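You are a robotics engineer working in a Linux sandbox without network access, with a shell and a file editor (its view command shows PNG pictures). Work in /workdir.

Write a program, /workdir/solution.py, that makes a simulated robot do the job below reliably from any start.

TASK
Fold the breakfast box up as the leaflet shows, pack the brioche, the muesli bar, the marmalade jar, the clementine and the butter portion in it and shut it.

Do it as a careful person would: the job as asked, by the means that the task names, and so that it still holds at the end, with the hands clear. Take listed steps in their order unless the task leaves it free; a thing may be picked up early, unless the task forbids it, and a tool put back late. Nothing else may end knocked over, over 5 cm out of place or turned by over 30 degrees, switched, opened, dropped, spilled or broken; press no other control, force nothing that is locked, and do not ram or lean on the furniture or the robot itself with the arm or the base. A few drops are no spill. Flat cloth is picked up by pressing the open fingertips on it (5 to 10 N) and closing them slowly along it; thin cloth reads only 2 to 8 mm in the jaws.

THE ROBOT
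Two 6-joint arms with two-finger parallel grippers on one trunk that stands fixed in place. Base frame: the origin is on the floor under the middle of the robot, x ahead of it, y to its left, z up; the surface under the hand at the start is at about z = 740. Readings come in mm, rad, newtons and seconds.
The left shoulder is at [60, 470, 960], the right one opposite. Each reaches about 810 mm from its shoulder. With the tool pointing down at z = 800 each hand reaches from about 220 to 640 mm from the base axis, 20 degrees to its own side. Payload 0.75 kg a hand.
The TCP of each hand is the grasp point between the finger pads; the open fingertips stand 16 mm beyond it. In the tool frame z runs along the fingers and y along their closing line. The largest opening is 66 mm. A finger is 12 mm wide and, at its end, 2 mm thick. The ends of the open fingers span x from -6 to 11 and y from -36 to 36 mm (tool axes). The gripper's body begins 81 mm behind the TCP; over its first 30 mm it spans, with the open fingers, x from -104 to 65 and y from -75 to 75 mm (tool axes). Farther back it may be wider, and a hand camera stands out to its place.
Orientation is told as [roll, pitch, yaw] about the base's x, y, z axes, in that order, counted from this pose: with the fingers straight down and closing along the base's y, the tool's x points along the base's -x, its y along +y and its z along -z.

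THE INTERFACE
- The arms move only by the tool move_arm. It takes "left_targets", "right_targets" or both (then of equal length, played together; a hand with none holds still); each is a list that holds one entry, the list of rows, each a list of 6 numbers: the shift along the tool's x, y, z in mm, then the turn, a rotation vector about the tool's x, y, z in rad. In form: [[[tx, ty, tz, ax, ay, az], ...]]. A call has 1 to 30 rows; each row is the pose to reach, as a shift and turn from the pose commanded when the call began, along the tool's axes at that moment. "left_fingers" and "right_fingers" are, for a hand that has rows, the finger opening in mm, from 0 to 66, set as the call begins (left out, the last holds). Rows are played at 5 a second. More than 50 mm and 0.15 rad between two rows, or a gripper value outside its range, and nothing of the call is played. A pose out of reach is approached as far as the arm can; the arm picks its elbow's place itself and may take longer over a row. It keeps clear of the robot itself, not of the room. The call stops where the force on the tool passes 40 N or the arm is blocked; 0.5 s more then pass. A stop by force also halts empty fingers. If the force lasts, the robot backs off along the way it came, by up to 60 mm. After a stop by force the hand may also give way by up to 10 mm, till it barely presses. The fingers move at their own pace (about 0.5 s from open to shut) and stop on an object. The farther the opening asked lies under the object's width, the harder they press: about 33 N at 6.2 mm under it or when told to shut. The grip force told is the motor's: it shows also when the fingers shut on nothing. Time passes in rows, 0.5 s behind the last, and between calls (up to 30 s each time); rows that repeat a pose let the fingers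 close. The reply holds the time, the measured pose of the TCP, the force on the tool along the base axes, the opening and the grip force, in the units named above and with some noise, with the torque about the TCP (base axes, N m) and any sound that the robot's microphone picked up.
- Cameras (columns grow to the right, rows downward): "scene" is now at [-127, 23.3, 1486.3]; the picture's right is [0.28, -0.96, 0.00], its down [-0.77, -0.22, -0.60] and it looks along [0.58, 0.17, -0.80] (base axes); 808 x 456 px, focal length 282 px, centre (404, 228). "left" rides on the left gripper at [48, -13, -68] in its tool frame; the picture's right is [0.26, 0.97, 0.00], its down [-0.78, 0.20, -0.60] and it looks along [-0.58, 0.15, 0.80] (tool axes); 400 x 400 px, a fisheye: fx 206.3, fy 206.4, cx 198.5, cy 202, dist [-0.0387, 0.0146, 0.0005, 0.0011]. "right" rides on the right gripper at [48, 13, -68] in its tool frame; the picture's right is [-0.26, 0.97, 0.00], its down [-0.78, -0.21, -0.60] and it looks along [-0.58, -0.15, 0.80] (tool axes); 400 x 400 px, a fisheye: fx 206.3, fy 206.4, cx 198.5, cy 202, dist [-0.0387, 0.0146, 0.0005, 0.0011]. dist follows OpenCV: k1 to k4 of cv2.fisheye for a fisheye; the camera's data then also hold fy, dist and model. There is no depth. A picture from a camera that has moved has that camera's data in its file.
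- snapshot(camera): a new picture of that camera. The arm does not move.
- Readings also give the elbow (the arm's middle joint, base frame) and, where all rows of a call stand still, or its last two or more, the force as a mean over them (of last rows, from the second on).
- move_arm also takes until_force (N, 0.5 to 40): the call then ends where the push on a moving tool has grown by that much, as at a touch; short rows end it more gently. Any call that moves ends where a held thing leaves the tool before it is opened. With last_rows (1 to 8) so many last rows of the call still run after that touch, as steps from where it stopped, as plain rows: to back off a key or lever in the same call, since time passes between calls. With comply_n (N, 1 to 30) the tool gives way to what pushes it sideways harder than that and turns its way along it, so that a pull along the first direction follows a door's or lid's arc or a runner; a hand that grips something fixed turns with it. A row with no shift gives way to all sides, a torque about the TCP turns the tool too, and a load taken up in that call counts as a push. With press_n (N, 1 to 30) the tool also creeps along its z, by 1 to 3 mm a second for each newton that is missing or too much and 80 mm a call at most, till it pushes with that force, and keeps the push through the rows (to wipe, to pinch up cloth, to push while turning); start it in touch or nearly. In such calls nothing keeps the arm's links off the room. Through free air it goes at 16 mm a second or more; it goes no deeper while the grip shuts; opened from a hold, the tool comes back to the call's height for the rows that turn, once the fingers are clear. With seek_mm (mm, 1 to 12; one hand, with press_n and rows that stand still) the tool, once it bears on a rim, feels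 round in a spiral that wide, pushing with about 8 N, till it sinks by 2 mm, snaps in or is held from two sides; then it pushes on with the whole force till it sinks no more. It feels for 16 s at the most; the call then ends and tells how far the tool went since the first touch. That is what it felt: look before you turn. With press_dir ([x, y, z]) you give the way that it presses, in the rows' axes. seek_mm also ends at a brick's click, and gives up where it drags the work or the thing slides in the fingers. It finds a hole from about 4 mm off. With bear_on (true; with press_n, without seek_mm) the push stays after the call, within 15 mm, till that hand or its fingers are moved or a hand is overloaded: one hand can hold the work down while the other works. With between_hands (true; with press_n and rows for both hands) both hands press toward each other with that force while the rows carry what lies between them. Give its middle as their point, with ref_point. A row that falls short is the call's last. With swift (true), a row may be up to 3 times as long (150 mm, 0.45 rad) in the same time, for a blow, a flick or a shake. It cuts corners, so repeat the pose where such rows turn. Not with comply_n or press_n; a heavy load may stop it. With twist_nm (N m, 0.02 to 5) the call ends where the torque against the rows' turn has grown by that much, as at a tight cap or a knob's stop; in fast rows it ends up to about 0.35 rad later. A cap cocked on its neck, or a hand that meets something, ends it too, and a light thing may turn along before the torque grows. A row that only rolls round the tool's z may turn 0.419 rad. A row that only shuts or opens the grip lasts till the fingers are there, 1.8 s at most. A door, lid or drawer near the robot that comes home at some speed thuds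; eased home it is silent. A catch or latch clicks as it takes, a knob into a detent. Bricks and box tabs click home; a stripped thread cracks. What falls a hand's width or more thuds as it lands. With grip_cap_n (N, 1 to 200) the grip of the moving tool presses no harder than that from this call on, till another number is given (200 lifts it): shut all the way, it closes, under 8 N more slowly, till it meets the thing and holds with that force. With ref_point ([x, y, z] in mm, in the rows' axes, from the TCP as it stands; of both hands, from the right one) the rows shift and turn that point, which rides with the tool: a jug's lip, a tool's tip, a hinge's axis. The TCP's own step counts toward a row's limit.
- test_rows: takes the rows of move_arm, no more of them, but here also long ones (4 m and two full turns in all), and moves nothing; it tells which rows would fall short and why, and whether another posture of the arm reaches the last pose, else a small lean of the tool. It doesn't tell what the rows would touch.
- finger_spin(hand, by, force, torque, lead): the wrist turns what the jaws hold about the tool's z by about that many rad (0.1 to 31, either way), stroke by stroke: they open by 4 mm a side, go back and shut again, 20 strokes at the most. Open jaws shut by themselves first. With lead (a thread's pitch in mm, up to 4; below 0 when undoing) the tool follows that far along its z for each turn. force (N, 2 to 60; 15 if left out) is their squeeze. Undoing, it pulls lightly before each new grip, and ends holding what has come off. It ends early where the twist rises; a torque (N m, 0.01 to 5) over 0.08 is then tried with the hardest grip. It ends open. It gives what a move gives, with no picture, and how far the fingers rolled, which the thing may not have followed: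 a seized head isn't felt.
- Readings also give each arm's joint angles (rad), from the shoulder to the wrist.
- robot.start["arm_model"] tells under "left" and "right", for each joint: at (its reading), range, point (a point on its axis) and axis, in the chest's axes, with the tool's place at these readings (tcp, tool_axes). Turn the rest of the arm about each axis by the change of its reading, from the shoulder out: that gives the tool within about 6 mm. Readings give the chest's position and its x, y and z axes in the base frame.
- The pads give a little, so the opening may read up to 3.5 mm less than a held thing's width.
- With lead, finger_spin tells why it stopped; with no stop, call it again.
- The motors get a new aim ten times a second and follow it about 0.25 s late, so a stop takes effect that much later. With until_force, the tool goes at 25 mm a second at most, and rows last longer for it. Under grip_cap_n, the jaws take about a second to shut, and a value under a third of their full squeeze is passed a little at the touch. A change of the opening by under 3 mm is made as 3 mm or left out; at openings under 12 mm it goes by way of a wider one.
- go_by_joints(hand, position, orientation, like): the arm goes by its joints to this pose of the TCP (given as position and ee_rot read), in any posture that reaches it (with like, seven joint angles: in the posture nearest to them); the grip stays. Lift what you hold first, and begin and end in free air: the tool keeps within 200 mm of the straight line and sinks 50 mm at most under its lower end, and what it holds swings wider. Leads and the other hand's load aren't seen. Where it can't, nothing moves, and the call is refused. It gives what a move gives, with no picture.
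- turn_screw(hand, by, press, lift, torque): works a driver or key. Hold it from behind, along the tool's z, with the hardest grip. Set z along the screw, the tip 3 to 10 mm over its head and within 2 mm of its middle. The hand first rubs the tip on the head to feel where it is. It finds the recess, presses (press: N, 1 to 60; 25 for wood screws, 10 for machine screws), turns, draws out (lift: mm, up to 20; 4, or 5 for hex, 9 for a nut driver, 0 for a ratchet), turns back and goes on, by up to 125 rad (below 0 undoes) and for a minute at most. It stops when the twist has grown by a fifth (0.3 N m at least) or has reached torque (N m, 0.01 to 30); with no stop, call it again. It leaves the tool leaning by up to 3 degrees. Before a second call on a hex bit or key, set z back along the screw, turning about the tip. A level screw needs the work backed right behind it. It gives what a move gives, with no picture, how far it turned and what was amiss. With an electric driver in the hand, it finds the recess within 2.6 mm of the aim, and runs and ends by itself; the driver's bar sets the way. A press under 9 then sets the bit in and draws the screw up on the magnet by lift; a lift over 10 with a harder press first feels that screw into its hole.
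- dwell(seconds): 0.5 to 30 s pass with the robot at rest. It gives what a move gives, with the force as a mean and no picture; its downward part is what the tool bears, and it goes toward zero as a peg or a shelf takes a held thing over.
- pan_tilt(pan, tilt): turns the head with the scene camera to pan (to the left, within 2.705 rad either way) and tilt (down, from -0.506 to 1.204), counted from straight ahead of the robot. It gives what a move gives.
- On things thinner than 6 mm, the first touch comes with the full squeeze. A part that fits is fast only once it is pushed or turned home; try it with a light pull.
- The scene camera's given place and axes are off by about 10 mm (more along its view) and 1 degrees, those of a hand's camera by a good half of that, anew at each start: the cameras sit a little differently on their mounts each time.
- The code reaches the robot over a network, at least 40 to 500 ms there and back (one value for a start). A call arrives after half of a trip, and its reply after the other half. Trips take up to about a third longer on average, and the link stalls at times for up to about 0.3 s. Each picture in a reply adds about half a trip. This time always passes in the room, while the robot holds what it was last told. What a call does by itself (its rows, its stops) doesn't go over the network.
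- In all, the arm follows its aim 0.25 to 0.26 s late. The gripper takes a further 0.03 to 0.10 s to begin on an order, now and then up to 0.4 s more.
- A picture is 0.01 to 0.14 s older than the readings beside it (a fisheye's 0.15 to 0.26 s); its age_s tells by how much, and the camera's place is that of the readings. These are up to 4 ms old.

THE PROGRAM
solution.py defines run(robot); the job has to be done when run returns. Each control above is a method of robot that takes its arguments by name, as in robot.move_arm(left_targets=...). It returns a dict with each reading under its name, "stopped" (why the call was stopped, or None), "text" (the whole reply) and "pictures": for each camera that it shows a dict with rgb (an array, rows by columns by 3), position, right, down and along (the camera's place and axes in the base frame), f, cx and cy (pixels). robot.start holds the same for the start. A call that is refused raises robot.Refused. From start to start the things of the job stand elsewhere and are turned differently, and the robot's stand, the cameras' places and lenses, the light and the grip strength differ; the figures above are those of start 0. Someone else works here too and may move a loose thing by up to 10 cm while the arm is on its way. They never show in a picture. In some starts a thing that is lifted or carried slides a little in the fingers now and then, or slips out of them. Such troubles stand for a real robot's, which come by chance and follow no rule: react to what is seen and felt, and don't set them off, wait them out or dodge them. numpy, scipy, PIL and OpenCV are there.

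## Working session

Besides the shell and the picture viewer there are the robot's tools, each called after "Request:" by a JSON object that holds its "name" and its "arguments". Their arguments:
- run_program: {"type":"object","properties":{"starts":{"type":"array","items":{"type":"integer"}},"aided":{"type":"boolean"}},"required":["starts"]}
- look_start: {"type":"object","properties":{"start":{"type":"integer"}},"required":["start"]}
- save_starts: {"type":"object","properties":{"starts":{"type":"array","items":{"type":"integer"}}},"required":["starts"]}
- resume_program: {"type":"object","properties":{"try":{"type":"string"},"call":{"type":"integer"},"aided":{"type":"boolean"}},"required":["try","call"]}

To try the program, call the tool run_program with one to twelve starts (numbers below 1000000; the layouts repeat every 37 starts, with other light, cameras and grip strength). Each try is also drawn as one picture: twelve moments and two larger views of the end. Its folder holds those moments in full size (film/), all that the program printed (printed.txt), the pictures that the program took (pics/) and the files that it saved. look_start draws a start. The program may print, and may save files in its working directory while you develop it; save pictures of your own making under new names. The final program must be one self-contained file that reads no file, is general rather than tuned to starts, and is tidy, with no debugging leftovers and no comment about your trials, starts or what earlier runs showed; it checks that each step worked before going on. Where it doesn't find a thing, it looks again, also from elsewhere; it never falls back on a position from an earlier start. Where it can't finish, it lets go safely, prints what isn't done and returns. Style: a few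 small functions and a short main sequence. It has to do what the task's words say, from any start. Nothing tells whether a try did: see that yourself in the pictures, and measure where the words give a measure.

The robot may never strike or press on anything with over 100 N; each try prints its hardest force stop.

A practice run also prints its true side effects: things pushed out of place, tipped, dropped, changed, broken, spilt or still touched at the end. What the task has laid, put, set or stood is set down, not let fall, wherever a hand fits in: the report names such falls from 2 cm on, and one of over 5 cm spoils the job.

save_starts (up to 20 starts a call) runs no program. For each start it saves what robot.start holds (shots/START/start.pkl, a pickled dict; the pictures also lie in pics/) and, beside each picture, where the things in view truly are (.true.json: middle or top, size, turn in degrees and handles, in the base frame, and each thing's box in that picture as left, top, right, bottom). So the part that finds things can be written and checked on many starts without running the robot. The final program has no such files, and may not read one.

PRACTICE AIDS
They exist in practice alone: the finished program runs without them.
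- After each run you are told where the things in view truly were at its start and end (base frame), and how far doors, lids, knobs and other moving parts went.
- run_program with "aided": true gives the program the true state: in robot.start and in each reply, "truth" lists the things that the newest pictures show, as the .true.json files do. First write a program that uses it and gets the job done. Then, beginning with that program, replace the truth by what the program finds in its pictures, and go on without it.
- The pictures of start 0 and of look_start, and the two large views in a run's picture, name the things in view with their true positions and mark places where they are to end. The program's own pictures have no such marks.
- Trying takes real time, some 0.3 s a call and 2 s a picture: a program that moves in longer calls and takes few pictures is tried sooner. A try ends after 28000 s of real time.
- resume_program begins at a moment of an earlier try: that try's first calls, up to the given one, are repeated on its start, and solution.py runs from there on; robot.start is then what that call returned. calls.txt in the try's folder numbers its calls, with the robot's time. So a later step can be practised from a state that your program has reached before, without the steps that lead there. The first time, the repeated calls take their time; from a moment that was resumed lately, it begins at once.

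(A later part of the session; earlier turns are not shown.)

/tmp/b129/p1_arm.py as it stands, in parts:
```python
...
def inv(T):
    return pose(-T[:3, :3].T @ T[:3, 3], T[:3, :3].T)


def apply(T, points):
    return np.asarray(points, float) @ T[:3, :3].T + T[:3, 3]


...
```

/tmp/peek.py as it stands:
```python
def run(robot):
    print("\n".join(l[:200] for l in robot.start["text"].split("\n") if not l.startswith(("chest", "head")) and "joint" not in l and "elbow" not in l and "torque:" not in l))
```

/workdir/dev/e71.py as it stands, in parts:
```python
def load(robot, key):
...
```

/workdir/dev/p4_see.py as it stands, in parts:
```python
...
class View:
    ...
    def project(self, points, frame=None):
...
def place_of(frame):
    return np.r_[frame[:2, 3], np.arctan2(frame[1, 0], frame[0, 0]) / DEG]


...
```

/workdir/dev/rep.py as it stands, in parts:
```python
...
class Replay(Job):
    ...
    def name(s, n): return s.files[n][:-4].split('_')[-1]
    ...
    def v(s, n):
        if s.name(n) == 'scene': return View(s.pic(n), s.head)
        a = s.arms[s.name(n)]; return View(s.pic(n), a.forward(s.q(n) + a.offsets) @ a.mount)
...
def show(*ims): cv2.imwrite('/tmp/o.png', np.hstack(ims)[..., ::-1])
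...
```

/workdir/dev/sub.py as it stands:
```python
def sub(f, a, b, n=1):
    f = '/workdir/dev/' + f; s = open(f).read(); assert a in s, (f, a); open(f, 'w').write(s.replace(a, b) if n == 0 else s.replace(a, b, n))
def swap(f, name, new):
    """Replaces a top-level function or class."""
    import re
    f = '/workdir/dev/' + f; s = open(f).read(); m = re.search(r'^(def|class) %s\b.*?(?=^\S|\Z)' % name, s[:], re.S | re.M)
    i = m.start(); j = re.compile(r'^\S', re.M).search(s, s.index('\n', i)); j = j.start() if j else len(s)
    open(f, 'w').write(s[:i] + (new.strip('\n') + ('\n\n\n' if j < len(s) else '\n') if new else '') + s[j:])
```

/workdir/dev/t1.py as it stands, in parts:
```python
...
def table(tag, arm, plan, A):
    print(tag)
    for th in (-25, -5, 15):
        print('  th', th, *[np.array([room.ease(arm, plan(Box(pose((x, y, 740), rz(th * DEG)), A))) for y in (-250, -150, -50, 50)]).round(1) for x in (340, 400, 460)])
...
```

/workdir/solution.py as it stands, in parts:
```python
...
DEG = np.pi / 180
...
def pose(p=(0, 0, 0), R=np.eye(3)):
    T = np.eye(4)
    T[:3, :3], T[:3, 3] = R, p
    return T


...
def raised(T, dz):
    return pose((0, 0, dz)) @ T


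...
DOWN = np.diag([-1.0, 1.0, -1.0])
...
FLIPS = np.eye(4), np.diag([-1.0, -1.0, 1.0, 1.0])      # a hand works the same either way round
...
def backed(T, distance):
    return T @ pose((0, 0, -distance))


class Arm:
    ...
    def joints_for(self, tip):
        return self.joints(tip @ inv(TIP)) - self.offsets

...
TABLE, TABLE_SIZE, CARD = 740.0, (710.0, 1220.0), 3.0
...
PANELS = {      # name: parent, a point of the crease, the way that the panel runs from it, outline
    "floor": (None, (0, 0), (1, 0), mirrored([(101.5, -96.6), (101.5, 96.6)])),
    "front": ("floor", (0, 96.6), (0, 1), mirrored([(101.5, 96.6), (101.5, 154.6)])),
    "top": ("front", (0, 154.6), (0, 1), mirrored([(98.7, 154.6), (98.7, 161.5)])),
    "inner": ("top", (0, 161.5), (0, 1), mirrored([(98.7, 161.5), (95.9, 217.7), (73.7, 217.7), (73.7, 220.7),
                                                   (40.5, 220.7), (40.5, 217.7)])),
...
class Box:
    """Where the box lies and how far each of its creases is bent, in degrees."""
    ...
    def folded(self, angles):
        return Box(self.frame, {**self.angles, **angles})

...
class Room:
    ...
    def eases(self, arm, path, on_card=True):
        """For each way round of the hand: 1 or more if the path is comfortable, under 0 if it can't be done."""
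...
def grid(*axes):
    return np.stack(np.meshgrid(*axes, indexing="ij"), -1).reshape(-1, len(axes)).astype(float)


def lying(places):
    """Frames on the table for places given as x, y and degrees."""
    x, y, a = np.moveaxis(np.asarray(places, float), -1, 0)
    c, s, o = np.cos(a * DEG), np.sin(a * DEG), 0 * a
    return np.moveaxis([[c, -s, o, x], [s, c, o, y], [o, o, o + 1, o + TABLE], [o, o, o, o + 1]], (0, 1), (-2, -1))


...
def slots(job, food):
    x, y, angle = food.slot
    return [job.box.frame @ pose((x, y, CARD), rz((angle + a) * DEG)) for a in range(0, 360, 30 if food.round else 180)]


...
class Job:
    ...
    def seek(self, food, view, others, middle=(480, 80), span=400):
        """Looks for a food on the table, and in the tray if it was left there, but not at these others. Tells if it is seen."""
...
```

View /tmp/o.png

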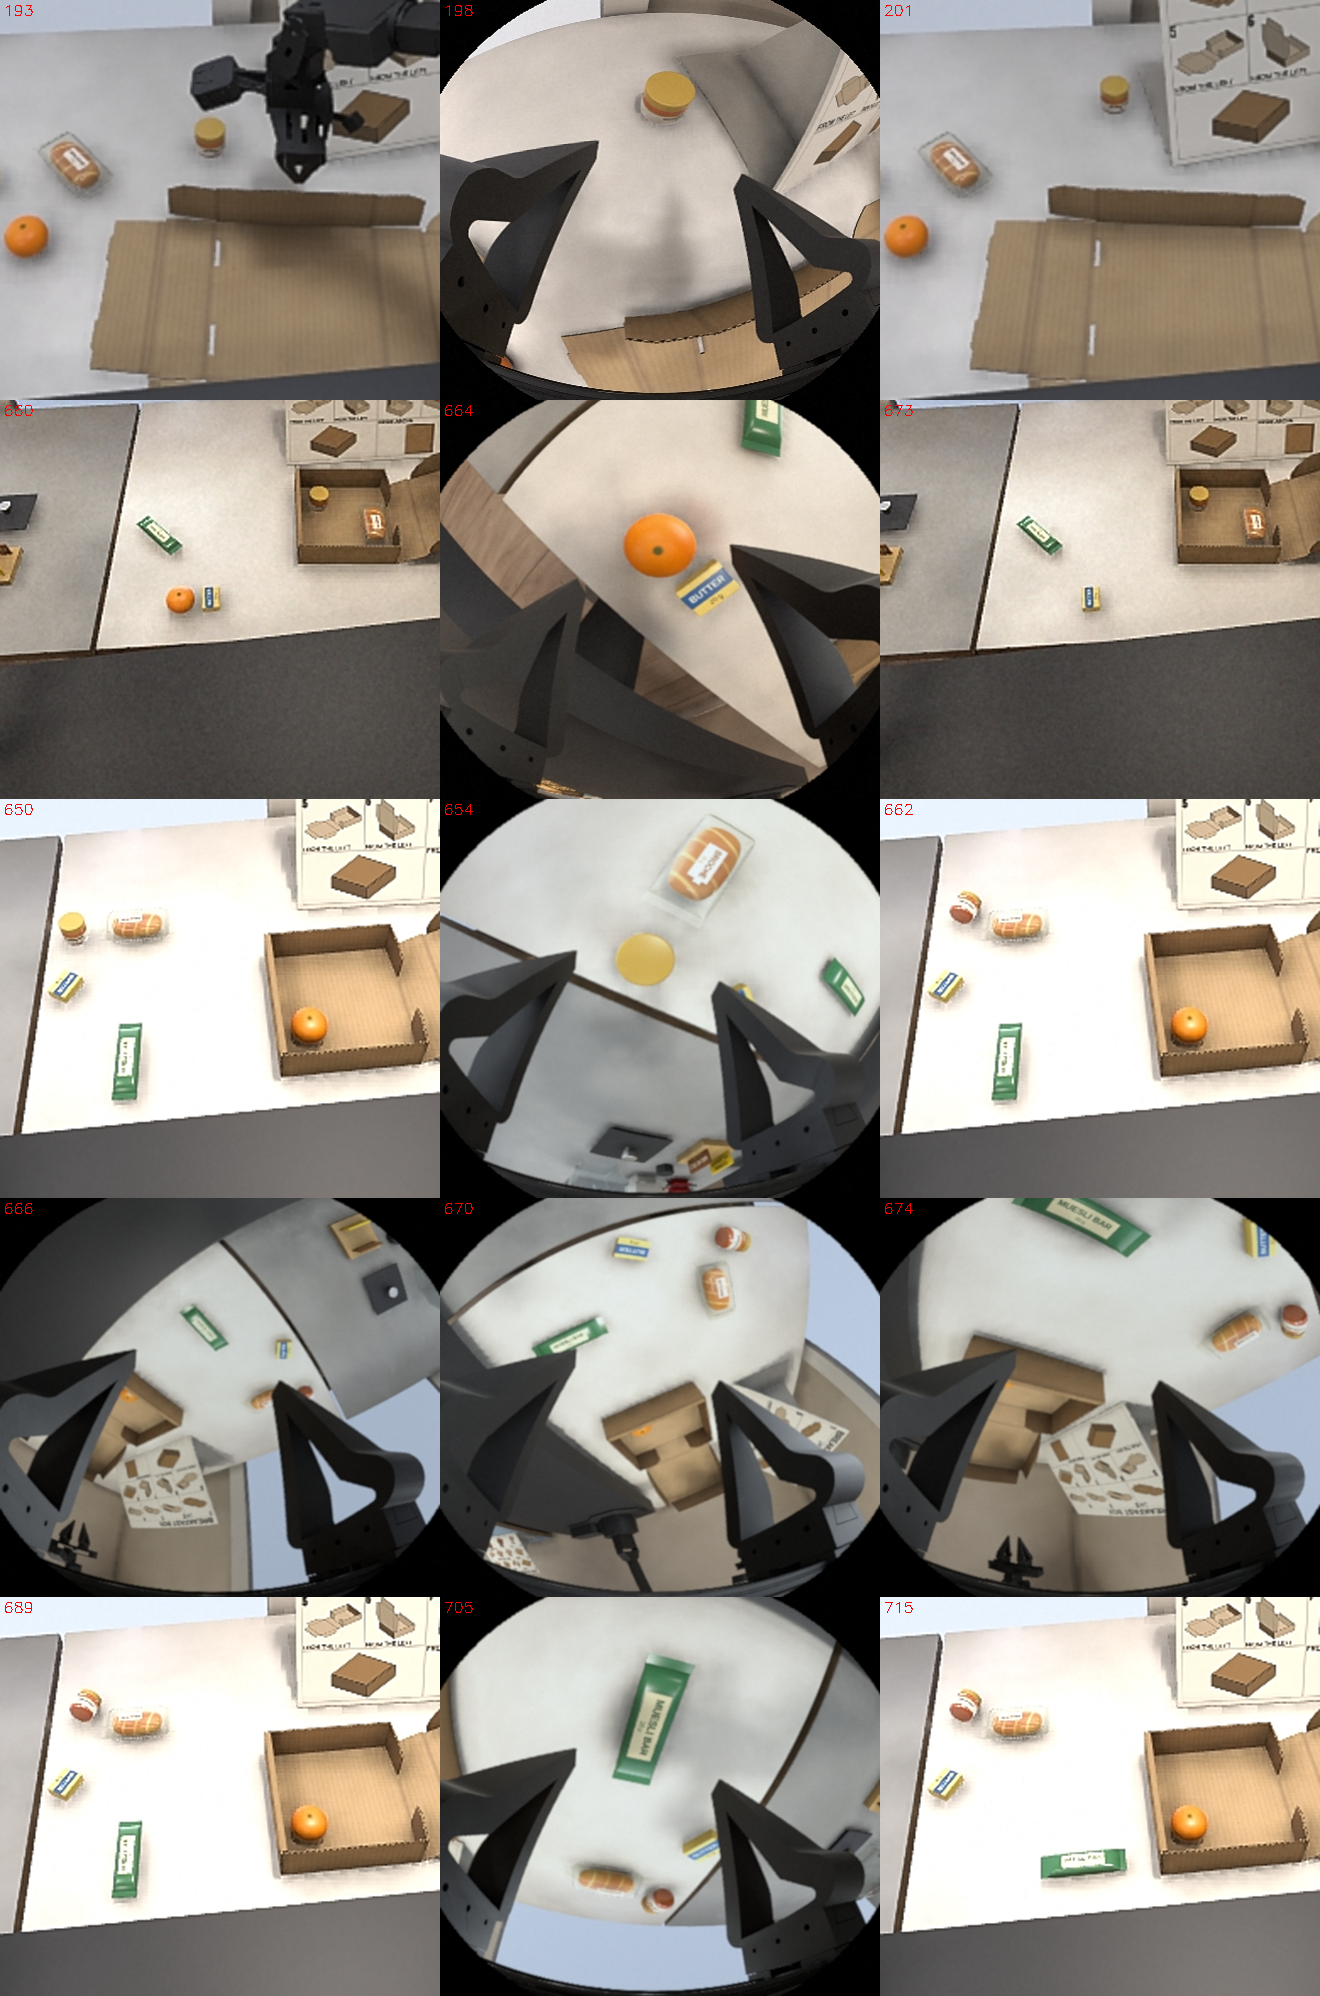

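```bash
cd /workdir
sed -n '/^class Body/,/^# ------/p' solution.py; cp /tmp/peek.py solution.py
```

```text
class Body:
    """The robot: both arms and the cameras."""

    def __init__(self, robot):
        self.robot, self.reply, self.clicked = robot, robot.start, False
        self.arms = self.left, self.right = Arm("left", robot.start), Arm("right", robot.start)

    def take(self, reply):
        self.reply, self.clicked = reply, self.clicked or "click" in reply["text"]
        self.left.read(reply)
        self.right.read(reply)

    def play(self, steps, fingers={}, free=False, holding=False, **options):
        """Plays lists of steps, one for each moving arm. Tells whether they ran to their end."""
        count = max(len(s) for s in steps.values())
        steps = {arm: s + s[-1:] * (count - len(s)) for arm, s in steps.items()}
        while any(steps.values()):
            call = dict(options)
            for arm in steps:
                call[arm.name + "_targets"] = [arm.rows(steps[arm][:30])]
                if fingers.get(arm) is not None:
                    call[arm.name + "_fingers"] = float(fingers[arm])
            self.take(self.robot.move_arm(**call))
            if not self.reply["stopped"] and "out of reach" not in self.reply["text"]:
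                steps = {arm: s[30:] for arm, s in steps.items()}
                continue
            for arm in steps:
                arm.resync()
            slip = re.search(r"row (\d+).*left the tool", self.reply["text"])
            if holding or not slip:
                return False
            steps = {arm: arm.rejoining(s[int(slip[1]) - 1:]) for arm, s in steps.items()}
        if free:
            for arm in steps:
                arm.observe()
        return True

    def move(self, arm, path, step=30, fingers=None, **options):
        return self.play({arm: arm.steps(path, step)}, {arm: fingers}, **options)

    def together(self, paths, step=30, fingers={}, **options):
        """Moves both arms in step through paths of equal length."""
        steps = {arm: [] for arm in paths}
        for legs in zip(*(arm.legs(path, step) for arm, path in paths.items())):
            for arm, leg in zip(paths, legs):
                steps[arm] += arm.leg_steps(max(other[0] for other in legs), *leg[1:])
        return self.play(steps, fingers, **options)

    def swing(self, arm, postures, fingers=None):
        """Takes an arm through these joint angles in free air."""
        done = self.play({arm: arm.swing(postures)}, {arm: fingers}, True, grip_cap_n=200)
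        if not done and separation(arm.tip, arm.tip_at(postures[-1]))[0] > 40:
            raise Trouble(f"the {arm.name} arm is held up")

    def travel(self, arm, T, fingers):
        """Takes a hand to a pose by way of a drawn-up posture that clears everything on the table."""
        q = arm.joints_for(T)
        self.swing(arm, [drawn_up(arm.goal), drawn_up(q), q], fingers)

    def retire(self, arm):
        """Draws an arm up and turns it out of the way."""
        self.swing(arm, [drawn_up(arm.goal), drawn_up(np.r_[0.15, arm.goal[1:]])])

    def withdraw(self, arm, path, step=15, fingers=None):
        """Takes a hand away from its work, going on after a stop."""
        if not any(self.move(arm, way, step, fingers, grip_cap_n=200) for way in (path, path[-1:])):
            raise Trouble(f"the {arm.name} hand doesn't get clear")

    def grip(self, arm, opening, force=200, rows=3):
        return self.play({arm: [(arm.goal, arm.strain)] * rows}, {arm: opening}, grip_cap_n=force)

    def wait(self, seconds):
        self.take(self.robot.dwell(seconds=seconds))

    def picture(self, camera):
        return self.robot.snapshot(camera=camera)["pictures"][camera]


def reaching(arm, p, tilt):
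    """A hand at p that points away from its shoulder by this many degrees and closes level."""
    d = np.asarray(p) - arm.shoulder
    return pose(p, rz(np.arctan2(d[1], d[0])) @ ry(-tilt * DEG) @ DOWN)


# ---------------------------------------------------------------- the box
```

Request:
{"name": "resume_program", "arguments": {"try": "149_start3705", "call": 638}}

```text
start 3705: the program ran to its end; ended at 1636 s after 0 calls; force stops 0; side effects: bb clementine on the floor; bb clementine was dropped, not set down; picture: runs/150_start3705/film.png
truly, at the start (base frame, mm): breakfast box middle [334.0, -258.0, 741.0], turned -179.0 degrees; brioche middle [384.0, 14.0, 757.0], turned -96.0 degrees; breakfast box inside top [334.0, -259.0, 743.0], turned -179.0 degrees; muesli bar middle [463.0, 160.0, 749.0], turned 40.0 degrees; marmalade jar middle [603.0, -69.0, 760.0], turned -152.0 degrees; clementine middle [302.0, 114.0, 759.0], turned -75.0 degrees; butter portion middle [510.0, -24.0, 748.0], turned -29.0 degrees; breakfast box front wall middle [332.0, -132.0, 741.0], turned to -0.0 degrees (shut 90.0, open 0.0); breakfast box left side middle [465.0, -255.0, 741.0], turned to 0.0 degrees (shut 90.0, open 0.0); breakfast box wall top middle [331.0, -100.0, 741.0], turned to -0.0 degrees (shut 90.0, open 0.0); breakfast box left front ear middle [462.0, -133.0, 741.0], turned to -0.0 degrees (shut 90.0, open 0.0); breakfast box inner wall middle [331.0, -68.0, 741.0], turned to -0.0 degrees (shut 90.0, open 0.0); breakfast box right side middle [203.0, -260.0, 741.0], turned to -0.0 degrees (shut 90.0, open 0.0); breakfast box back wall middle [336.0, -383.0, 741.0], turned to -0.0 degrees (shut 90.0, open 0.0); breakfast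 box right front ear middle [201.0, -137.0, 741.0], turned to -0.0 degrees (shut 90.0, open 0.0); breakfast box left back ear middle [467.0, -378.0, 741.0], turned to 0.0 degrees (shut 90.0, open 0.0)
truly, at the end (base frame, mm): breakfast box middle [452.0, -222.0, 741.0], turned 173.0 degrees; brioche middle [427.0, -280.0, 760.0], turned 172.0 degrees; breakfast box inside top [452.0, -223.0, 743.0], turned 173.0 degrees; muesli bar middle [463.0, 160.0, 749.0], turned 40.0 degrees; marmalade jar middle [504.0, -180.0, 763.0], turned -70.0 degrees; clementine middle [518.0, -151.0, 25.0], turned -114.0 degrees; butter portion middle [302.0, 60.0, 748.0], turned -1.0 degrees; breakfast box right front ear middle [392.0, -120.0, 771.0], turned to 89.6 degrees (shut 90.0, open 0.0); breakfast box wall top middle [464.0, -129.0, 800.0], turned to 83.9 degrees (shut 90.0, open 0.0); breakfast box front wall middle [465.0, -126.0, 771.0], turned to 89.5 degrees (shut 90.0, open 0.0); breakfast box inner wall middle [464.0, -133.0, 772.0], turned to 95.4 degrees (shut 90.0, open 0.0); breakfast box right side middle [351.0, -208.0, 771.0], turned to 89.7 degrees (shut 90.0, open 0.0); breakfast box left front ear middle [536.0, -138.0, 771.0], turned to 89.6 degrees (shut 90.0, open 0.0); name card middle [449.0, 477.0, 766.0], turned -93.0 degrees; name card middle [401.0, 479.0, 766.0], turned -93.0 degrees; card holder middle [425.0, 478.0, 748.0], turned -93.0 degrees
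truly, parts that move: breakfast box front wall turns from 90 (shut) to 0 (open) degrees: -0 at the start, -2.1 to 90.7 on the way, 89.5 at the end; breakfast box left side turns from 90 (shut) to 0 (open) degrees: 0 at the start, -0.1 to 146.4 on the way, 89.7 at the end; breakfast box wall top turns from 90 (shut) to 0 (open) degrees: -0 at the start, -0.6 to 94.5 on the way, 83.9 at the end; breakfast box left front ear turns from 90 (shut) to 0 (open) degrees: -0 at the start, -23.8 to 147.8 on the way, 89.6 at the end; breakfast box inner wall turns from 90 (shut) to 0 (open) degrees: -0 at the start, -0.4 to 114.4 on the way, 95.4 at the end; breakfast box right side turns from 90 (shut) to 0 (open) degrees: -0 at the start, -0.1 to 146.7 on the way, 89.7 at the end; breakfast box back wall turns from 90 (shut) to 0 (open) degrees: -0 at the start, -0.6 to 89.1 on the way, 28.5 at the end; breakfast box right front ear turns from 90 (shut) to 0 (open) degrees: -0 at the start, -25.9 to 149.4 on the way, 89.6 at the end
time_s: 1635.5
left_position: [425.6, 415.4, 1083.8]
left_ee_rot: [-0.002, -0.007, -1.921]
left_contact_force: [1.5, 0.3, 0.8]
left_opening: 40.3
left_finger_force: 0.0
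right_position: [317.4, 82.3, 855.5]
right_ee_rot: [0.0, 0.304, -1.36]
right_contact_force: [2.3, 2.4, 1.2]
right_opening: 25.0
right_finger_force: 0.1
heard: thud
stopped in row 11 (right hand): the held thing left the tool; the commanded pose is now the measured one
```

```bash
cd /workdir; ./final; cmp solution.py /tmp/sol_141.py && echo restored; cat mk; wc dev/dbg.py dev/aid.py dev/sub.py
```

```text
restored
#!/bin/sh
cd /workdir; cat dev/p1_arm.py dev/p2_box.py dev/p2b_food.py dev/p3_room.py dev/p4_see.py dev/p5_fold.py dev/p6_front.py dev/p7_lid.py dev/p7b_pack.py dev/p8_job.py dev/p9_run.py dev/dbg.py dev/aid.py "$@" > solution.py
   62   476  3699 dev/dbg.py
   95   868  7066 dev/aid.py
    8    94   595 dev/sub.py
  165  1438 11360 total
```

```bash
cd /workdir; sed -n '/^Q_LOW/,/^class Body/p' solution.py | sed -n 1,95p; cat > /tmp/a.py <<'E'
j=Replay('149_start3710'); v=j.v(651)
print('leaflet',j.room.leaflet[:3,3],np.degrees(np.arctan2(*j.room.leaflet[1::-1,0])),'table',j.room.table[:3,3], TABLE_SIZE)
print(j.box.angles)
E
python dev/rep.py /tmp/a.py; cat dev/t_pack.py | head -20; sed -n '/^def lying/,/^def search/p' solution.py
```

```text
Q_LOW = np.array([-3.05, -1.81, 0.30, -3.05, 0.12, -3.05])
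Q_HIGH = np.array([3.05, 1.2217, 3.10, 3.05, 2.199, 3.05])
STIFFNESS = np.array([64.0, 265.0, 227.0, 70.0, 30.0, 10.0])     # of the joints, N m/rad


def drawn_up(q):
    """The posture near these joint angles with the hand high over the table and clear of the wall."""
    return np.array([max(q[0], -0.3), 0.04, 1.44, 0.0, 1.66, q[5]])


def backed(T, distance):
    return T @ pose((0, 0, -distance))


class Arm:
    """One arm: its kinematics, its calibration and what it was last told."""

    def __init__(self, name, start):
        self.name, self.side = name, 1 if name == "right" else -1
        self.shoulder = np.array([60.0, -470.0 * self.side, 960.0])
        self.offsets, self.mount = np.zeros(6), MOUNTS[name]
        self.read(start)
        self.resync()

    def read(self, reply):
        R = Rotation.from_euler("xyz", reply[self.name + "_ee_rot"]).as_matrix() @ DOWN
        self.reading = pose(reply[self.name + "_position"], R)
        self.q = self.joints(self.reading)
        self.opening = reply[self.name + "_opening"]
        self.force = np.array(reply[self.name + "_contact_force"])

    def resync(self):
        """Takes the measured pose as the commanded one, as the robot does after a stop."""
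        self.told, self.goal, self.checks = self.reading, self.q, 0
        self.heading, self.strain = np.zeros(6), np.zeros(6)

    def observe(self):
        """Corrects the record of the commanded pose by where the arm came to rest in free air."""
        likely = self.forward(self.q + self.lead(self.goal))
        self.checks = 1 + self.checks * (separation(self.told, likely)[0] < 12)
        self.told = blend(self.told, likely, max(0.15, 1 / (self.checks + 0.1)))

    def elbow(self, q):
        return self.shoulder + (rz(self.side * q[0]) @ ry(q[1] + CRANK))[:, 2] * UPPER_ARM

    def forward(self, q):
        fore = rz(self.side * q[0]) @ ry(q[1] + q[2])
        R = fore @ rz(self.side * q[3]) @ ry(q[4]) @ rz(self.side * q[5])
        return pose(self.elbow(q) + fore[:, 2] * FOREARM + R[:, 2] * WRIST, R)

    def reachable(self, q):
        """The pose at these joint angles, leant about the fingertips where the shoulder's range ends."""
        T, elbow = self.forward(q), self.elbow(np.minimum(q, Q_HIGH - 0.005))
        for _ in range(4):
            forearm = apply(T, (0, 0, -WRIST)) - elbow
            T = turn((T @ TIP)[:3, 3], np.cross(T[:3, 2], forearm), (np.linalg.norm(forearm) - FOREARM) / WRIST) @ T
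        return T

    def joints(self, T):
        """The joint angles for a pose of the TCP, or for a stack of poses."""
        w = T[..., :3, 3] - T[..., :3, 2] * WRIST - self.shoulder
        waist = np.arctan2(w[..., 1], w[..., 0])
        bend = np.arccos(np.clip(((w * w).sum(-1) - UPPER_ARM ** 2 - FOREARM ** 2) / (2 * UPPER_ARM * FOREARM), -1, 1))
        lift = np.arctan2(np.hypot(w[..., 0], w[..., 1]), w[..., 2])
        lift -= np.arctan2(FOREARM * np.sin(bend), UPPER_ARM + FOREARM * np.cos(bend))
        level = (T[..., 0, :3] + 1j * T[..., 1, :3]) * np.exp(-1j * waist)[..., None]
        steep = (T[..., 2, :3] + 1j * level.real) * np.exp(-1j * (lift + bend))[..., None]
        return np.stack([self.side * waist, lift - CRANK, bend + CRANK,
                         self.side * np.arctan2(level.imag[..., 2], steep.imag[..., 2]),
                         np.arccos(np.clip(steep.real[..., 2], -1, 1)),
                         self.side * np.arctan2(steep.real[..., 1], -steep.real[..., 0])], -1)

    def tip_at(self, q):
        return self.forward(q + self.offsets) @ TIP

    def joints_for(self, tip):
        return self.joints(tip @ inv(TIP)) - self.offsets

    @property
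    def tip(self):
        return self.tip_at(self.q)

    @property
    def aim(self):
        return self.tip_at(self.goal)

    def lead(self, q):
        """How far the joints trail their aim through friction and weight, on their present heading."""
        elbow = UPPER_ARM * np.sin(q[1] + CRANK)
        hand = np.linalg.norm((apply(self.forward(q), (0, 0, -WRIST / 2)) - self.shoulder)[:2])
        load = (elbow + hand) / 1000 - 0.7
        friction = np.array([1.8, 14 + 14.4 * load, 6.6, 3.4, 3.2, 3.0])
        sag = np.array([0, -7.2 - 21.8 * load, 9.5 - 0.047 * (hand - elbow), 0, 0, 0])
        return (friction * self.heading + sag) / 1000

leaflet [ 528.9 -347.8  740. ] 10.0 table [  79.1 -848.4  740. ] (710.0, 1220.0)
{'floor': 0.0, 'front': 0.0, 'top': 0.0, 'inner': 0.0, 'back': 0.0, 'lid': 0.0, 'flap': 0.0, 'far': 0.0, 'far wing': 0.0, 'far front ear': 0.0, 'far back ear': 0.0, 'near': 0.0, 'near wing': 0.0, 'near front ear': 0.0, 'near back ear': 0.0}
ALL = pickle.load(open('dev/all.pkl', 'rb'))
import os
if not os.path.exists('dev/rooms.pkl'):
    pickle.dump([(find_leaflet(v), find_table(v)) for v in (View(pickle.load(open(f'shots/{n}/start.pkl', 'rb'))['pictures']['scene']) for n in range(37))], open('dev/rooms.pkl', 'wb'))
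RM = pickle.load(open('dev/rooms.pkl', 'rb')); Room.best_frame = _best
for n in eval(os.environ.get('N', 'range(37)')):
    rb = F(); rb.start = s; job = Job(rb); job.room = Room(*RM[n]) if n not in (21, 24, 25, 26, 31, 32) else Room(lying((720, -250, 0)), lying((200, -750, 0))); T = ALL[n]; t0 = time.time()
    job.box = Box(lying((425, -150, -5)), dict.fromkeys(PANELS, 90)).folded({'back': 30, 'lid': 0})
    for f in job.room.food: f.frame = lying((*T[f.name]['centre'][:2], T[f.name]['yaw']))
    job.box.frame = job.room.best_frame(job.box, [(job.body.right, plan_corners)], range(-42, 29, 7)); o = []
    for i in range(12):
        if not job.room.loose: break
        plans = {food: plan_transfer(job, food, job.body.arms) for food in job.room.loose}
        food = max(plans, key=lambda food: plans[food][0] - tray_gap(job.box, food.frame[:3, 3]) / 1000); sc, arm, hand, w, tg = plans[food]
        o.append('%s%s%.1f/%d' % (food.name[:2], arm.name[0].upper(), sc, np.arccos(-hand[2, 2]) / DEG))
        if sc < .1: arm = min(job.body.arms, key=lambda a: np.linalg.norm(food.frame[:3, 3] - a.shoulder)); food.frame = pose(-70 * unit((food.frame[:3, 3] - arm.shoulder) * (1, 1, 0))) @ food.frame; o[-1] += '!RAKE'
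        else: food.frame, food.packed = tg, sc > 2
    print(n, place_of(job.box.frame).round().astype(int), *o, '%.0fs' % (time.time() - t0), flush=True)
def lying(places):
    """Frames on the table for places given as x, y and degrees."""
    x, y, a = np.moveaxis(np.asarray(places, float), -1, 0)
    c, s, o = np.cos(a * DEG), np.sin(a * DEG), 0 * a
    return np.moveaxis([[c, -s, o, x], [s, c, o, y], [o, o, o + 1, o + TABLE], [o, o, o, o + 1]], (0, 1), (-2, -1))


def place_of(frame):
    return np.r_[frame[:2, 3], np.arctan2(frame[1, 0], frame[0, 0]) / DEG]


def spread(places, points):
    frames = lying(places)
    return points @ np.swapaxes(frames[:, :3, :3], 1, 2) + frames[:, None, :3, 3]


def search(score, middle, span, step, rounds=3):
```

```bash
cd /workdir; sed -n '/^def find_leaflet/,/^def find_table/p' solution.py; grep -n "UPPER_ARM,\|^TIP" solution.py; cat > /tmp/a.py <<'E'
j=Replay('149_start3710'); v=j.v(651)
j.box=Box(lying((348,-155,-1)), dict.fromkeys(PANELS, 90)).folded({'back': 30, 'lid': 0,'floor':0})
jar=j.room.food[3]; print(j.seek(jar,v,[]), jar.frame[:3,3])
for f in j.room.food:
    if f is not jar: f.frame=slots(j,f)[0]; f.packed=True
for leaf in (j.room.leaflet,):
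  for pos in (jar.frame[:2,3],(624,-78)):
    jar.frame=lying((*pos,0))
    for arm in j.arms.values():
        ways=grid(range(0,180,10),range(-72,73,6),range(-28,29,7))
        R=Rotation.from_euler('ZYX',ways*DEG).as_matrix()
        hands=backed(np.array([pose((0,0,24),r@DOWN) for r in R]),-8)
        P=jar.frame@hands
        e=j.room.eases(arm,np.stack([raised(P,40),P],-3),False)
        for sel,nm in (((abs(ways[:,1])<=48)&(ways[:,2]==0),'now'),(ways[:,2]==0,'pitch'),(abs(ways[:,2])<=14,'roll14'),(ways[:,2]<99,'roll')):
            ee=np.where(sel,e,-9); f,k=np.unravel_index(ee.argmax(),ee.shape); print(np.round(pos),arm.name,nm,ee.max().round(2),f,ways[k],arm.joints_for(P[k]@FLIPS[f]).round(2).tolist())
E
python dev/rep.py /tmp/a.py; python - <<'E'
import json,glob
for f in glob.glob('/workdir/shots/10/pics/*scene*.true.json'):
    d=json.load(open(f)); 
    for t in (d if isinstance(d,list) else d.get('things',d)):
        if 'leaf' in str(t): print(t)
E
```

```text
def find_leaflet(view):
    """The frame at the foot of the leaflet, from its ten brown drawings."""
    def on_sheet(*rows):
        return np.array([(s * 0.5, y, s * 0.866) for s, ys in rows for y in ys])
    columns = (-154, -51, 51, 154)
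    drawings = on_sheet((50, (-120, -102, -84, 84, 102, 120)), (146, columns), (233, columns))
    gaps = on_sheet((50, (-185, -20, 20, 185)), (100, columns), (192, columns), (280, columns))
    brown = cv2.GaussianBlur(view.brown, (0, 0), 2)

    def score(places):
        inner, outer = (sample(brown, view.project(spread(places, points))) for points in (drawings, gaps))
        paper = np.median(outer, 1, keepdims=True)
        return np.minimum(inner - paper, 0.4).mean(1) - np.abs(outer - paper).mean(1)
    return lying(search(score, (700, -150, 0), (250, 600, 30), (20, 20, 6))[0])


def find_table(view, leaflet):
93:TIP = pose((4, 0, 16))                  # all hand poses are of the point between the fingertips
95:UPPER_ARM, FOREARM, WRIST, CRANK = 305.9, 300.0, 199.8, 0.196
True [625.4 -77.9 740. ]
[625. -78.] left now -0.88 0 [100.  12.   0.] [0.74, 1.36, 0.2, 0.1, 1.41, 2.51]
[625. -78.] left pitch -0.88 0 [100.  12.   0.] [0.74, 1.36, 0.2, 0.1, 1.41, 2.51]
[625. -78.] left roll14 -0.88 0 [100.  12.   0.] [0.74, 1.36, 0.2, 0.1, 1.41, 2.51]
[625. -78.] left roll -0.88 0 [100.  12.   0.] [0.74, 1.36, 0.2, 0.1, 1.41, 2.51]
[625. -78.] right now -0.9 0 [100.  12.   0.] [0.66, 1.37, 0.2, -0.16, 1.69, -1.04]
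[625. -78.] right pitch -0.9 0 [100.  12.   0.] [0.66, 1.37, 0.2, -0.16, 1.69, -1.04]
[625. -78.] right roll14 -0.9 0 [100.  12.   0.] [0.66, 1.37, 0.2, -0.16, 1.69, -1.04]
[625. -78.] right roll -0.84 0 [ 10. -54. -21.] [0.82, 1.36, 0.5, -1.03, 1.04, 1.36]
[624 -78] left now -0.88 0 [100.  12.   0.] [0.74, 1.36, 0.2, 0.1, 1.41, 2.51]
[624 -78] left pitch -0.88 0 [100.  12.   0.] [0.74, 1.36, 0.2, 0.1, 1.41, 2.51]
[624 -78] left roll14 -0.88 0 [100.  12.   0.] [0.74, 1.36, 0.2, 0.1, 1.41, 2.51]
[624 -78] left roll -0.88 0 [100.  12.   0.] [0.74, 1.36, 0.2, 0.1, 1.41, 2.51]
[624 -78] right now -0.9 0 [100.  12.   0.] [0.66, 1.37, 0.2, -0.16, 1.69, -1.04]
[624 -78] right pitch -0.9 0 [100.  12.   0.] [0.66, 1.37, 0.2, -0.16, 1.69, -1.04]
[624 -78] right roll14 -0.9 0 [100.  12.   0.] [0.66, 1.37, 0.2, -0.16, 1.69, -1.04]
[624 -78] right roll -0.78 0 [ 10. -54. -21.] [0.82, 1.35, 0.52, -1.04, 1.03, 1.37]
```

```bash
cd /workdir; cat > /tmp/a.py <<'E'
ims=[]
for run,ns in (('149_start3710',(651,198)),('149_start3709',(650,))):
  j=Replay(run); print(place_of(j.room.leaflet))
  for n in ns:
    v=j.v(n); k=5 if j.name(n)=='scene' else 2
    im=cv2.resize(np.asarray(v.lens['rgb']),None,fx=k,fy=k,interpolation=cv2.INTER_CUBIC)
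    for sl,c in ((.45,(255,0,0)),(.577,(0,160,0))):
        P=np.array([(sl*z,y,z) for y in (-210,210) for z in range(0,271,10)]+[(0,y,0) for y in range(-210,211,10)]+[(x,210,0) for x in range(0,200,10)])
        Q=(v.project(apply(j.room.leaflet,P))+.5)*k-.5
        for p in Q: cv2.circle(im,tuple(np.clip(p,-9,9000).round().astype(int).tolist()),2,c,-1)
    c=(v.project(apply(j.room.leaflet,[(40,150,60)]))[0]*k).astype(int); x,y=np.clip(c-250,0,np.array(im.shape[1::-1])-500)
    ims.append(im[y:y+500,x:x+500])
show(*ims)
E
python dev/rep.py /tmp/a.py
```

```text
[ 528.9 -347.8   10. ]
[ 548.9 -314.4    1.3]
```

View /tmp/o.png

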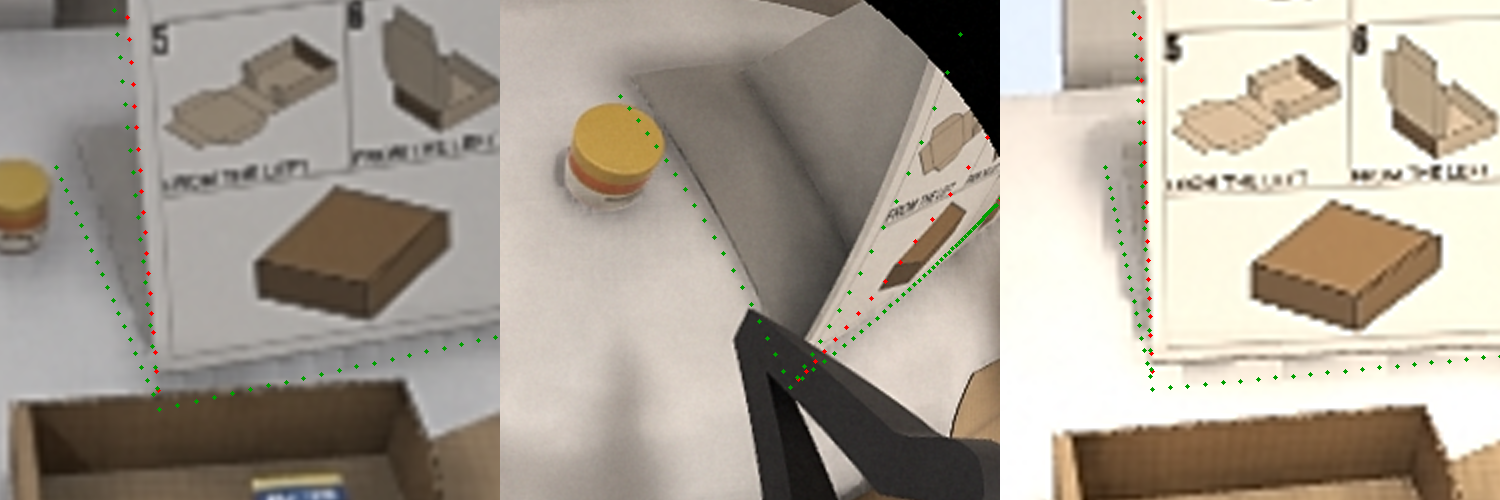

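```bash
cd /workdir; cat > /tmp/a.py <<'E'
j=Replay('149_start3710'); L0=j.room.leaflet.copy()
jar=j.room.food[3]; jar.frame=lying((625,-78,0))
ways=grid(range(0,180,5),range(-72,73,6),range(-28,29,7))
R=Rotation.from_euler('ZYX',ways*DEG).as_matrix()
hands=backed(np.array([pose((0,0,24),r@DOWN) for r in R]),-8)
P=jar.frame@hands
for back in (0,20,30,40,50):
    j.room.leaflet=L0@pose((back,0,0)); arm=j.arms['right']
    e=j.room.eases(arm,np.stack([raised(P,40),P],-3),False)
    for sel,nm in (((abs(ways[:,1])<=48)&(ways[:,2]==0),'now'),(ways[:,2]==0,'pitch'),(abs(ways[:,2])<=14,'roll14'),(ways[:,2]<99,'roll')):
        ee=np.where(sel,e,-9); f,k=np.unravel_index(ee.argmax(),ee.shape); print(back,nm,ee.max().round(2),f,ways[k],arm.joints_for(P[k]@FLIPS[f]).round(2).tolist())
# true sheet from two views
vs=[j.v(651),j.v(198)]
def pix(v,k,q):
    c=(v.project(apply(L0,[(40,150,60)]))[0]*k).astype(int); o=np.clip(c-250,0,np.array(v.lens['rgb'].shape[1::-1])*k-500); return (np.array(q)+o+.5)/k-.5
p=[pix(vs[0],5,(158,372)),pix(vs[1],2,(808-500,344))]
X=least_squares(lambda X:np.concatenate([v.project(X[None])[0]-q for v,q in zip(vs,p)]),(520,-140,745.)); print('corner',X.x,X.fun,apply(inv(L0),X.x))
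top=[pix(vs[0],5,(130,5)),pix(vs[1],2,(930-500,75))]
Y=least_squares(lambda u:np.concatenate([v.project((X.x+t*np.r_[u[:2],1])[None])[0]-q for v,q,t in zip(vs,top,u[2:])]),(.5,0,200,100.)); print('edge',Y.x.round(3).tolist())
E
python dev/rep.py /tmp/a.py
```

```text
0 now -0.9 0 [100.  12.   0.] [0.66, 1.37, 0.2, -0.16, 1.69, -1.04]
0 pitch -0.81 1 [165.  60.   0.] [0.83, 1.34, 0.57, -1.13, 1.01, 1.71]
0 roll14 -0.81 1 [165.  60.   0.] [0.83, 1.34, 0.57, -1.13, 1.01, 1.71]
0 roll -0.77 0 [125.  36. -28.] [0.78, 1.35, 0.43, -0.73, 1.06, -1.22]
20 now -0.9 0 [100.  12.   0.] [0.66, 1.37, 0.2, -0.16, 1.69, -1.04]
20 pitch -0.73 1 [165.  60.   0.] [0.83, 1.34, 0.57, -1.13, 1.01, 1.71]
20 roll14 -0.58 1 [150.  54. -14.] [0.81, 1.28, 0.63, -1.04, 0.96, 1.81]
20 roll -0.5 0 [130.  42. -28.] [0.8, 1.28, 0.6, -0.88, 0.96, -1.17]
30 now -0.61 0 [170.  48.   0.] [0.79, 1.25, 0.66, -0.87, 0.92, -1.66]
30 pitch -0.17 1 [170.  60.   0.] [0.82, 1.25, 0.76, -1.21, 0.89, 1.78]
30 roll14 -0.17 1 [170.  60.   0.] [0.82, 1.25, 0.76, -1.21, 0.89, 1.78]
30 roll -0.17 1 [170.  60.   0.] [0.82, 1.25, 0.76, -1.21, 0.89, 1.78]
40 now -0.16 0 [170.  48.   0.] [0.79, 1.25, 0.66, -0.87, 0.92, -1.66]
40 pitch 0.22 1 [175.  60.   0.] [0.8, 1.19, 0.9, -1.3, 0.78, 1.84]
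40 roll14 0.22 1 [175.  60.   0.] [0.8, 1.19, 0.9, -1.3, 0.78, 1.84]
40 roll 0.22 1 [175.  60.   0.] [0.8, 1.19, 0.9, -1.3, 0.78, 1.84]
50 now 0.25 0 [175.  48.   0.] [0.77, 1.18, 0.8, -0.9, 0.8, -1.67]
50 pitch 0.27 1 [175.  54.   0.] [0.78, 1.18, 0.84, -1.09, 0.78, 1.64]
50 roll14 0.39 1 [170.  54.  -7.] [0.77, 1.14, 0.93, -1.15, 0.7, 1.76]
50 roll 0.39 1 [170.  54.  -7.] [0.77, 1.14, 0.93, -1.15, 0.7, 1.76]
corner [ 512.  -148.1  755. ] [ 2.2 -2.3 -1.   0.9] [ 18.1 199.6  15. ]
edge [0.564, 0.101, 161.089, 126.625]
```

```bash
cd /workdir; grep -n "^def \|^class \|^[A-Za-z_.]* *=" dev/aid.py dev/dbg.py | cut -c1-170; ls -t dev/e*.py | head -3; cat $(ls -t dev/e*.py | head -1) | cut -c1-260; cat dev/sub.py; cat final
```

```text
dev/aid.py:3:SIZES = {'brioche': (115, 52, 34), 'muesli bar': (115, 33, 18), 'marmalade jar': (40, 40, 40), 'clementine': (52, 52, 38), 'butter portion': (44, 32, 16)}
dev/aid.py:4:class TF:
dev/aid.py:6:_best = Room.best_frame
dev/aid.py:7:def _best2(self, box, tasks, *a):
dev/aid.py:11:Room.best_frame = _best2
dev/aid.py:12:def adopt(arm, T, force):
dev/aid.py:16:LOG = []; _out = []
dev/aid.py:17:def logto():
dev/aid.py:19:def pack_view(v):
dev/aid.py:21:def unpack_view(p): return View(dict(p[0], rgb=cv2.imdecode(p[0]['png'], 1)), p[1])
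dev/aid.py:22:_truths = []
dev/aid.py:23:def _picture(self, camera):
dev/aid.py:25:Body.picture = _picture
dev/aid.py:26:def true_now(job):
dev/aid.py:33:_look = Job.look; _view = Job.view; _views = []
dev/aid.py:34:def _view2(self, *a, **k):
dev/aid.py:36:Job.view = _view2
dev/aid.py:37:AIDED = [False]
dev/aid.py:38:def _look2(job, arm, *a, **k):
dev/aid.py:47:Job.look = _look2
dev/aid.py:48:MARKS = {}
dev/aid.py:49:def mark(job, name):
dev/aid.py:53:def restore(robot, blob):
dev/aid.py:60:def begin(robot):
dev/aid.py:69:def steps(job, *ss):
dev/aid.py:78:def st(job, tag, arm):
dev/aid.py:84:FLOG = []
dev/aid.py:85:def dbg_food(job, food, view, frame, c):
dev/aid.py:91:def fp(job, tag, arm, food):
dev/aid.py:95:def keep(job, shots, scene): job.shots, job.scene = shots, scene
dev/dbg.py:5:SHORT = {'left side':'far','right side':'near','left front ear':'farFE','right front ear':'nearFE','left back ear':'farBE','right back ear':'nearBE','front w
dev/dbg.py:6:def tbox(truth):
dev/dbg.py:16:FLAT = dict(far=(130.5, 0), near=(-130.5, 0), front=(0, 125.6), back=(0, -125.6), lid=(0, -246.1), flap=(0, -362.7))
dev/dbg.py:17:def tang(b, k): return ([t['now'] for t in b.reply['truth'] if SHORT.get(t['name'][14:]) == k] + [np.nan])[0]
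dev/dbg.py:18:_seen = {}
dev/dbg.py:19:def tstate(truth):
dev/dbg.py:26:def say(b, tag, arm, B):
dev/dbg.py:29:def felt(a):
dev/dbg.py:33:OFFS = {12: ([-33.8, -2.0, -6.0, 65.3, 43.7, -36.2], [-6.7, -14.1, 17.2, 44.0, -31.2, -35.6]), 26: ([11.8,12.7,-10.5,-54.2,12.2,-47.0], [-7.0,1.6,-10.9,19.2
dev/dbg.py:34:def setup(robot, n):
dev/dbg.py:37:_play = Body.play
dev/dbg.py:38:def _play2(self, *a, **k):
dev/dbg.py:42:Body.play = _play2
dev/dbg.py:43:LONG = dict(farFE='far front ear', nearFE='near front ear', farBE='far back ear', nearBE='near back ear', farW='far wing', nearW='near wing')
dev/dbg.py:44:_ang = {}; _last = [None]
dev/dbg.py:45:def truebox(b, look=None):
dev/dbg.py:52:def rp(b, tag, arm):
dev/dbg.py:56:NCALL = [0]
dev/dbg.py:57:class Counting:
dev/e73.py
dev/e72.py
dev/e71.py
def trial(job):
    body = job.body; food = job.room.food[1]
    for _ in range(3):
        print([f.name for f in job.locate_food(job.overviews())], place_of(food.frame))
        score, arm, *_ = plan_stopover(job, food, body.arms, job.box.points(), body.right); print('plan', score)
        if score >= 0.1:
            print(transfer(job, food, arm, partial(plan_stopover, taken=job.box.points(), onward=body.right))); body.retire(arm); break
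        drag_out(job, food, body.left); body.retire(body.left)
    job.view()
def run(robot):
    steps(load(robot, 121), trial)
def sub(f, a, b, n=1):
    f = '/workdir/dev/' + f; s = open(f).read(); assert a in s, (f, a); open(f, 'w').write(s.replace(a, b) if n == 0 else s.replace(a, b, n))
def swap(f, name, new):
    """Replaces a top-level function or class."""
    import re
    f = '/workdir/dev/' + f; s = open(f).read(); m = re.search(r'^(def|class) %s\b.*?(?=^\S|\Z)' % name, s[:], re.S | re.M)
    i = m.start(); j = re.compile(r'^\S', re.M).search(s, s.index('\n', i)); j = j.start() if j else len(s)
    open(f, 'w').write(s[:i] + (new.strip('\n') + ('\n\n\n' if j < len(s) else '\n') if new else '') + s[j:])
#!/usr/bin/env python
import re
parts = 'p1_arm p2_box p2b_food p3_room p4_see p5_fold p6_front p7_lid p7b_pack p8_job p9_run'.split()
s = ''.join(open(f'/workdir/dev/{p}.py').read() for p in parts); out = []
D = r'(rp|st|fp|mark|dbg_food|keep)\('
for line in s.split('\n'):
    if re.match(r'\s*' + D, line): continue
    out.append(re.sub(r'; (%s|print\().*$' % D, '', line))
open('/workdir/solution.py', 'w').write(open('/workdir/dev/p0_head.py').read() + '\n'.join(out))
```

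```bash
cd /workdir; cat dev/st71.py | cut -c1-260; sed -n '37,42p' dev/dbg.py | cut -c1-240; sed -n '69,77p;85,90p' dev/aid.py | cut -c1-240; grep -l "def load" dev/*.py /tmp/*.py 2>/dev/null; cat > /tmp/a.py <<'E'
j=Replay('149_start3709'); ims=[]; c=np.array([[588,238,760.]])
ns=[662]+[n for n in j.ns if n>662 and j.name(n)!='scene'][:40]
for n in ns:
    v=j.v(n); p=v.project(c)[0]; d=np.linalg.norm(v.frame[:3,3]-c[0]); r=int(v.lens['f']*45/d)+1
    H,W=v.rgb.shape[:2]
    if not(r<p[0]<W-r and r<p[1]<H-r): continue
    x,y=p.astype(int); im=cv2.resize(np.asarray(v.lens['rgb'])[y-r:y+r,x-r:x+r],(150,150),interpolation=cv2.INTER_CUBIC); cv2.putText(im,f'{n} {d:.0f}',(2,12),0,.4,(255,0,0)); ims.append(im)
ims=ims[:16]
cv2.imwrite('/tmp/o.png',np.vstack([np.hstack(ims[i:i+8]) for i in (0,8)])[...,::-1])
E
python dev/rep.py /tmp/a.py
```

```text
ST = b'gASVXQ4AAAAAAAB9lChLcH2UKIwDY2FslF2UKIwWbnVtcHkuX2NvcmUubXVsdGlhcnJheZSMDF9yZWNvbnN0cnVjdJSTlIwFbnVtcHmUjAduZGFycmF5lJOUSwCFlEMBYpSHlFKUKEsBSwaFlGgHjAVkdHlwZZSTlIwCZjiUiYiHlFKUKEsDjAE8lE5OTkr/////Sv////9LAHSUYolDMKnVS2VwMIm/LjgVSVZUZ79jkvS4Y6Rfv4rMuf0S7
_play = Body.play
def _play2(self, *a, **k):
    ok = _play(self, *a, **k)
    if not ok: print('  !!', *[l[:160] for l in self.reply['text'].split('\n') if 'reach' in l or 'stopped' in l])
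    return ok
Body.play = _play2
def steps(job, *ss):
    try:
        for step in ss: mark(job, step.__name__); assert attempt(job, step)
        mark(job, 'end')
    except Exception:
        print(traceback.format_exc()[-700:])
    d = dict(log=LOG, flog=FLOG, marks=MARKS, cal=[(a.offsets, a.mount) for a in job.body.arms], head=job.head, room=(job.room.leaflet, job.room.table), gauge=job.gauge)
    if hasattr(job, 'shots'): d.update(survey=[pack_view(job.scene)] + [pack_view(s[0]) for a in job.shots for s in job.shots[a]], qs=[s[1:] for a in job.shots for s in job.shots[a]], truth0=job.truth0)
    pickle.dump(d, open('log.pkl', 'wb'))
def dbg_food(job, food, view, frame, c):
    t = [t for t in _truths[-1] + (sum(_truths, []) if NCALL[0] < 40 else []) if t['name'] == food.name]; e = None
    if t:
        e = place_of(frame) - place_of(getattr(job, 'gauge', np.eye(4)) @ pose(t[0]['centre'], rz(t[0]['yaw'] * DEG))); e[2] = 0 if food.round else (e[2] + 90) % 180 - 90
    if not FLOG or FLOG[-1]['id'] != (id(view), NCALL[0]): FLOG.append(dict(id=(id(view), NCALL[0]), n=NCALL[0], view=pack_view(view), truth=_truths[-1], box=(job.box.frame, dict(job.box.angles)), name=food.name))
    if not view.distant or c < 0.35 or (t and np.abs(e).max() > 10): print('  food', NCALL[0], food.name[:4], 'S' if view.distant else 'H', '%.2f' % c, place_of(frame).round() if e is None else e)
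dev/an9.py
dev/e71.py
dev/vis0.py
```

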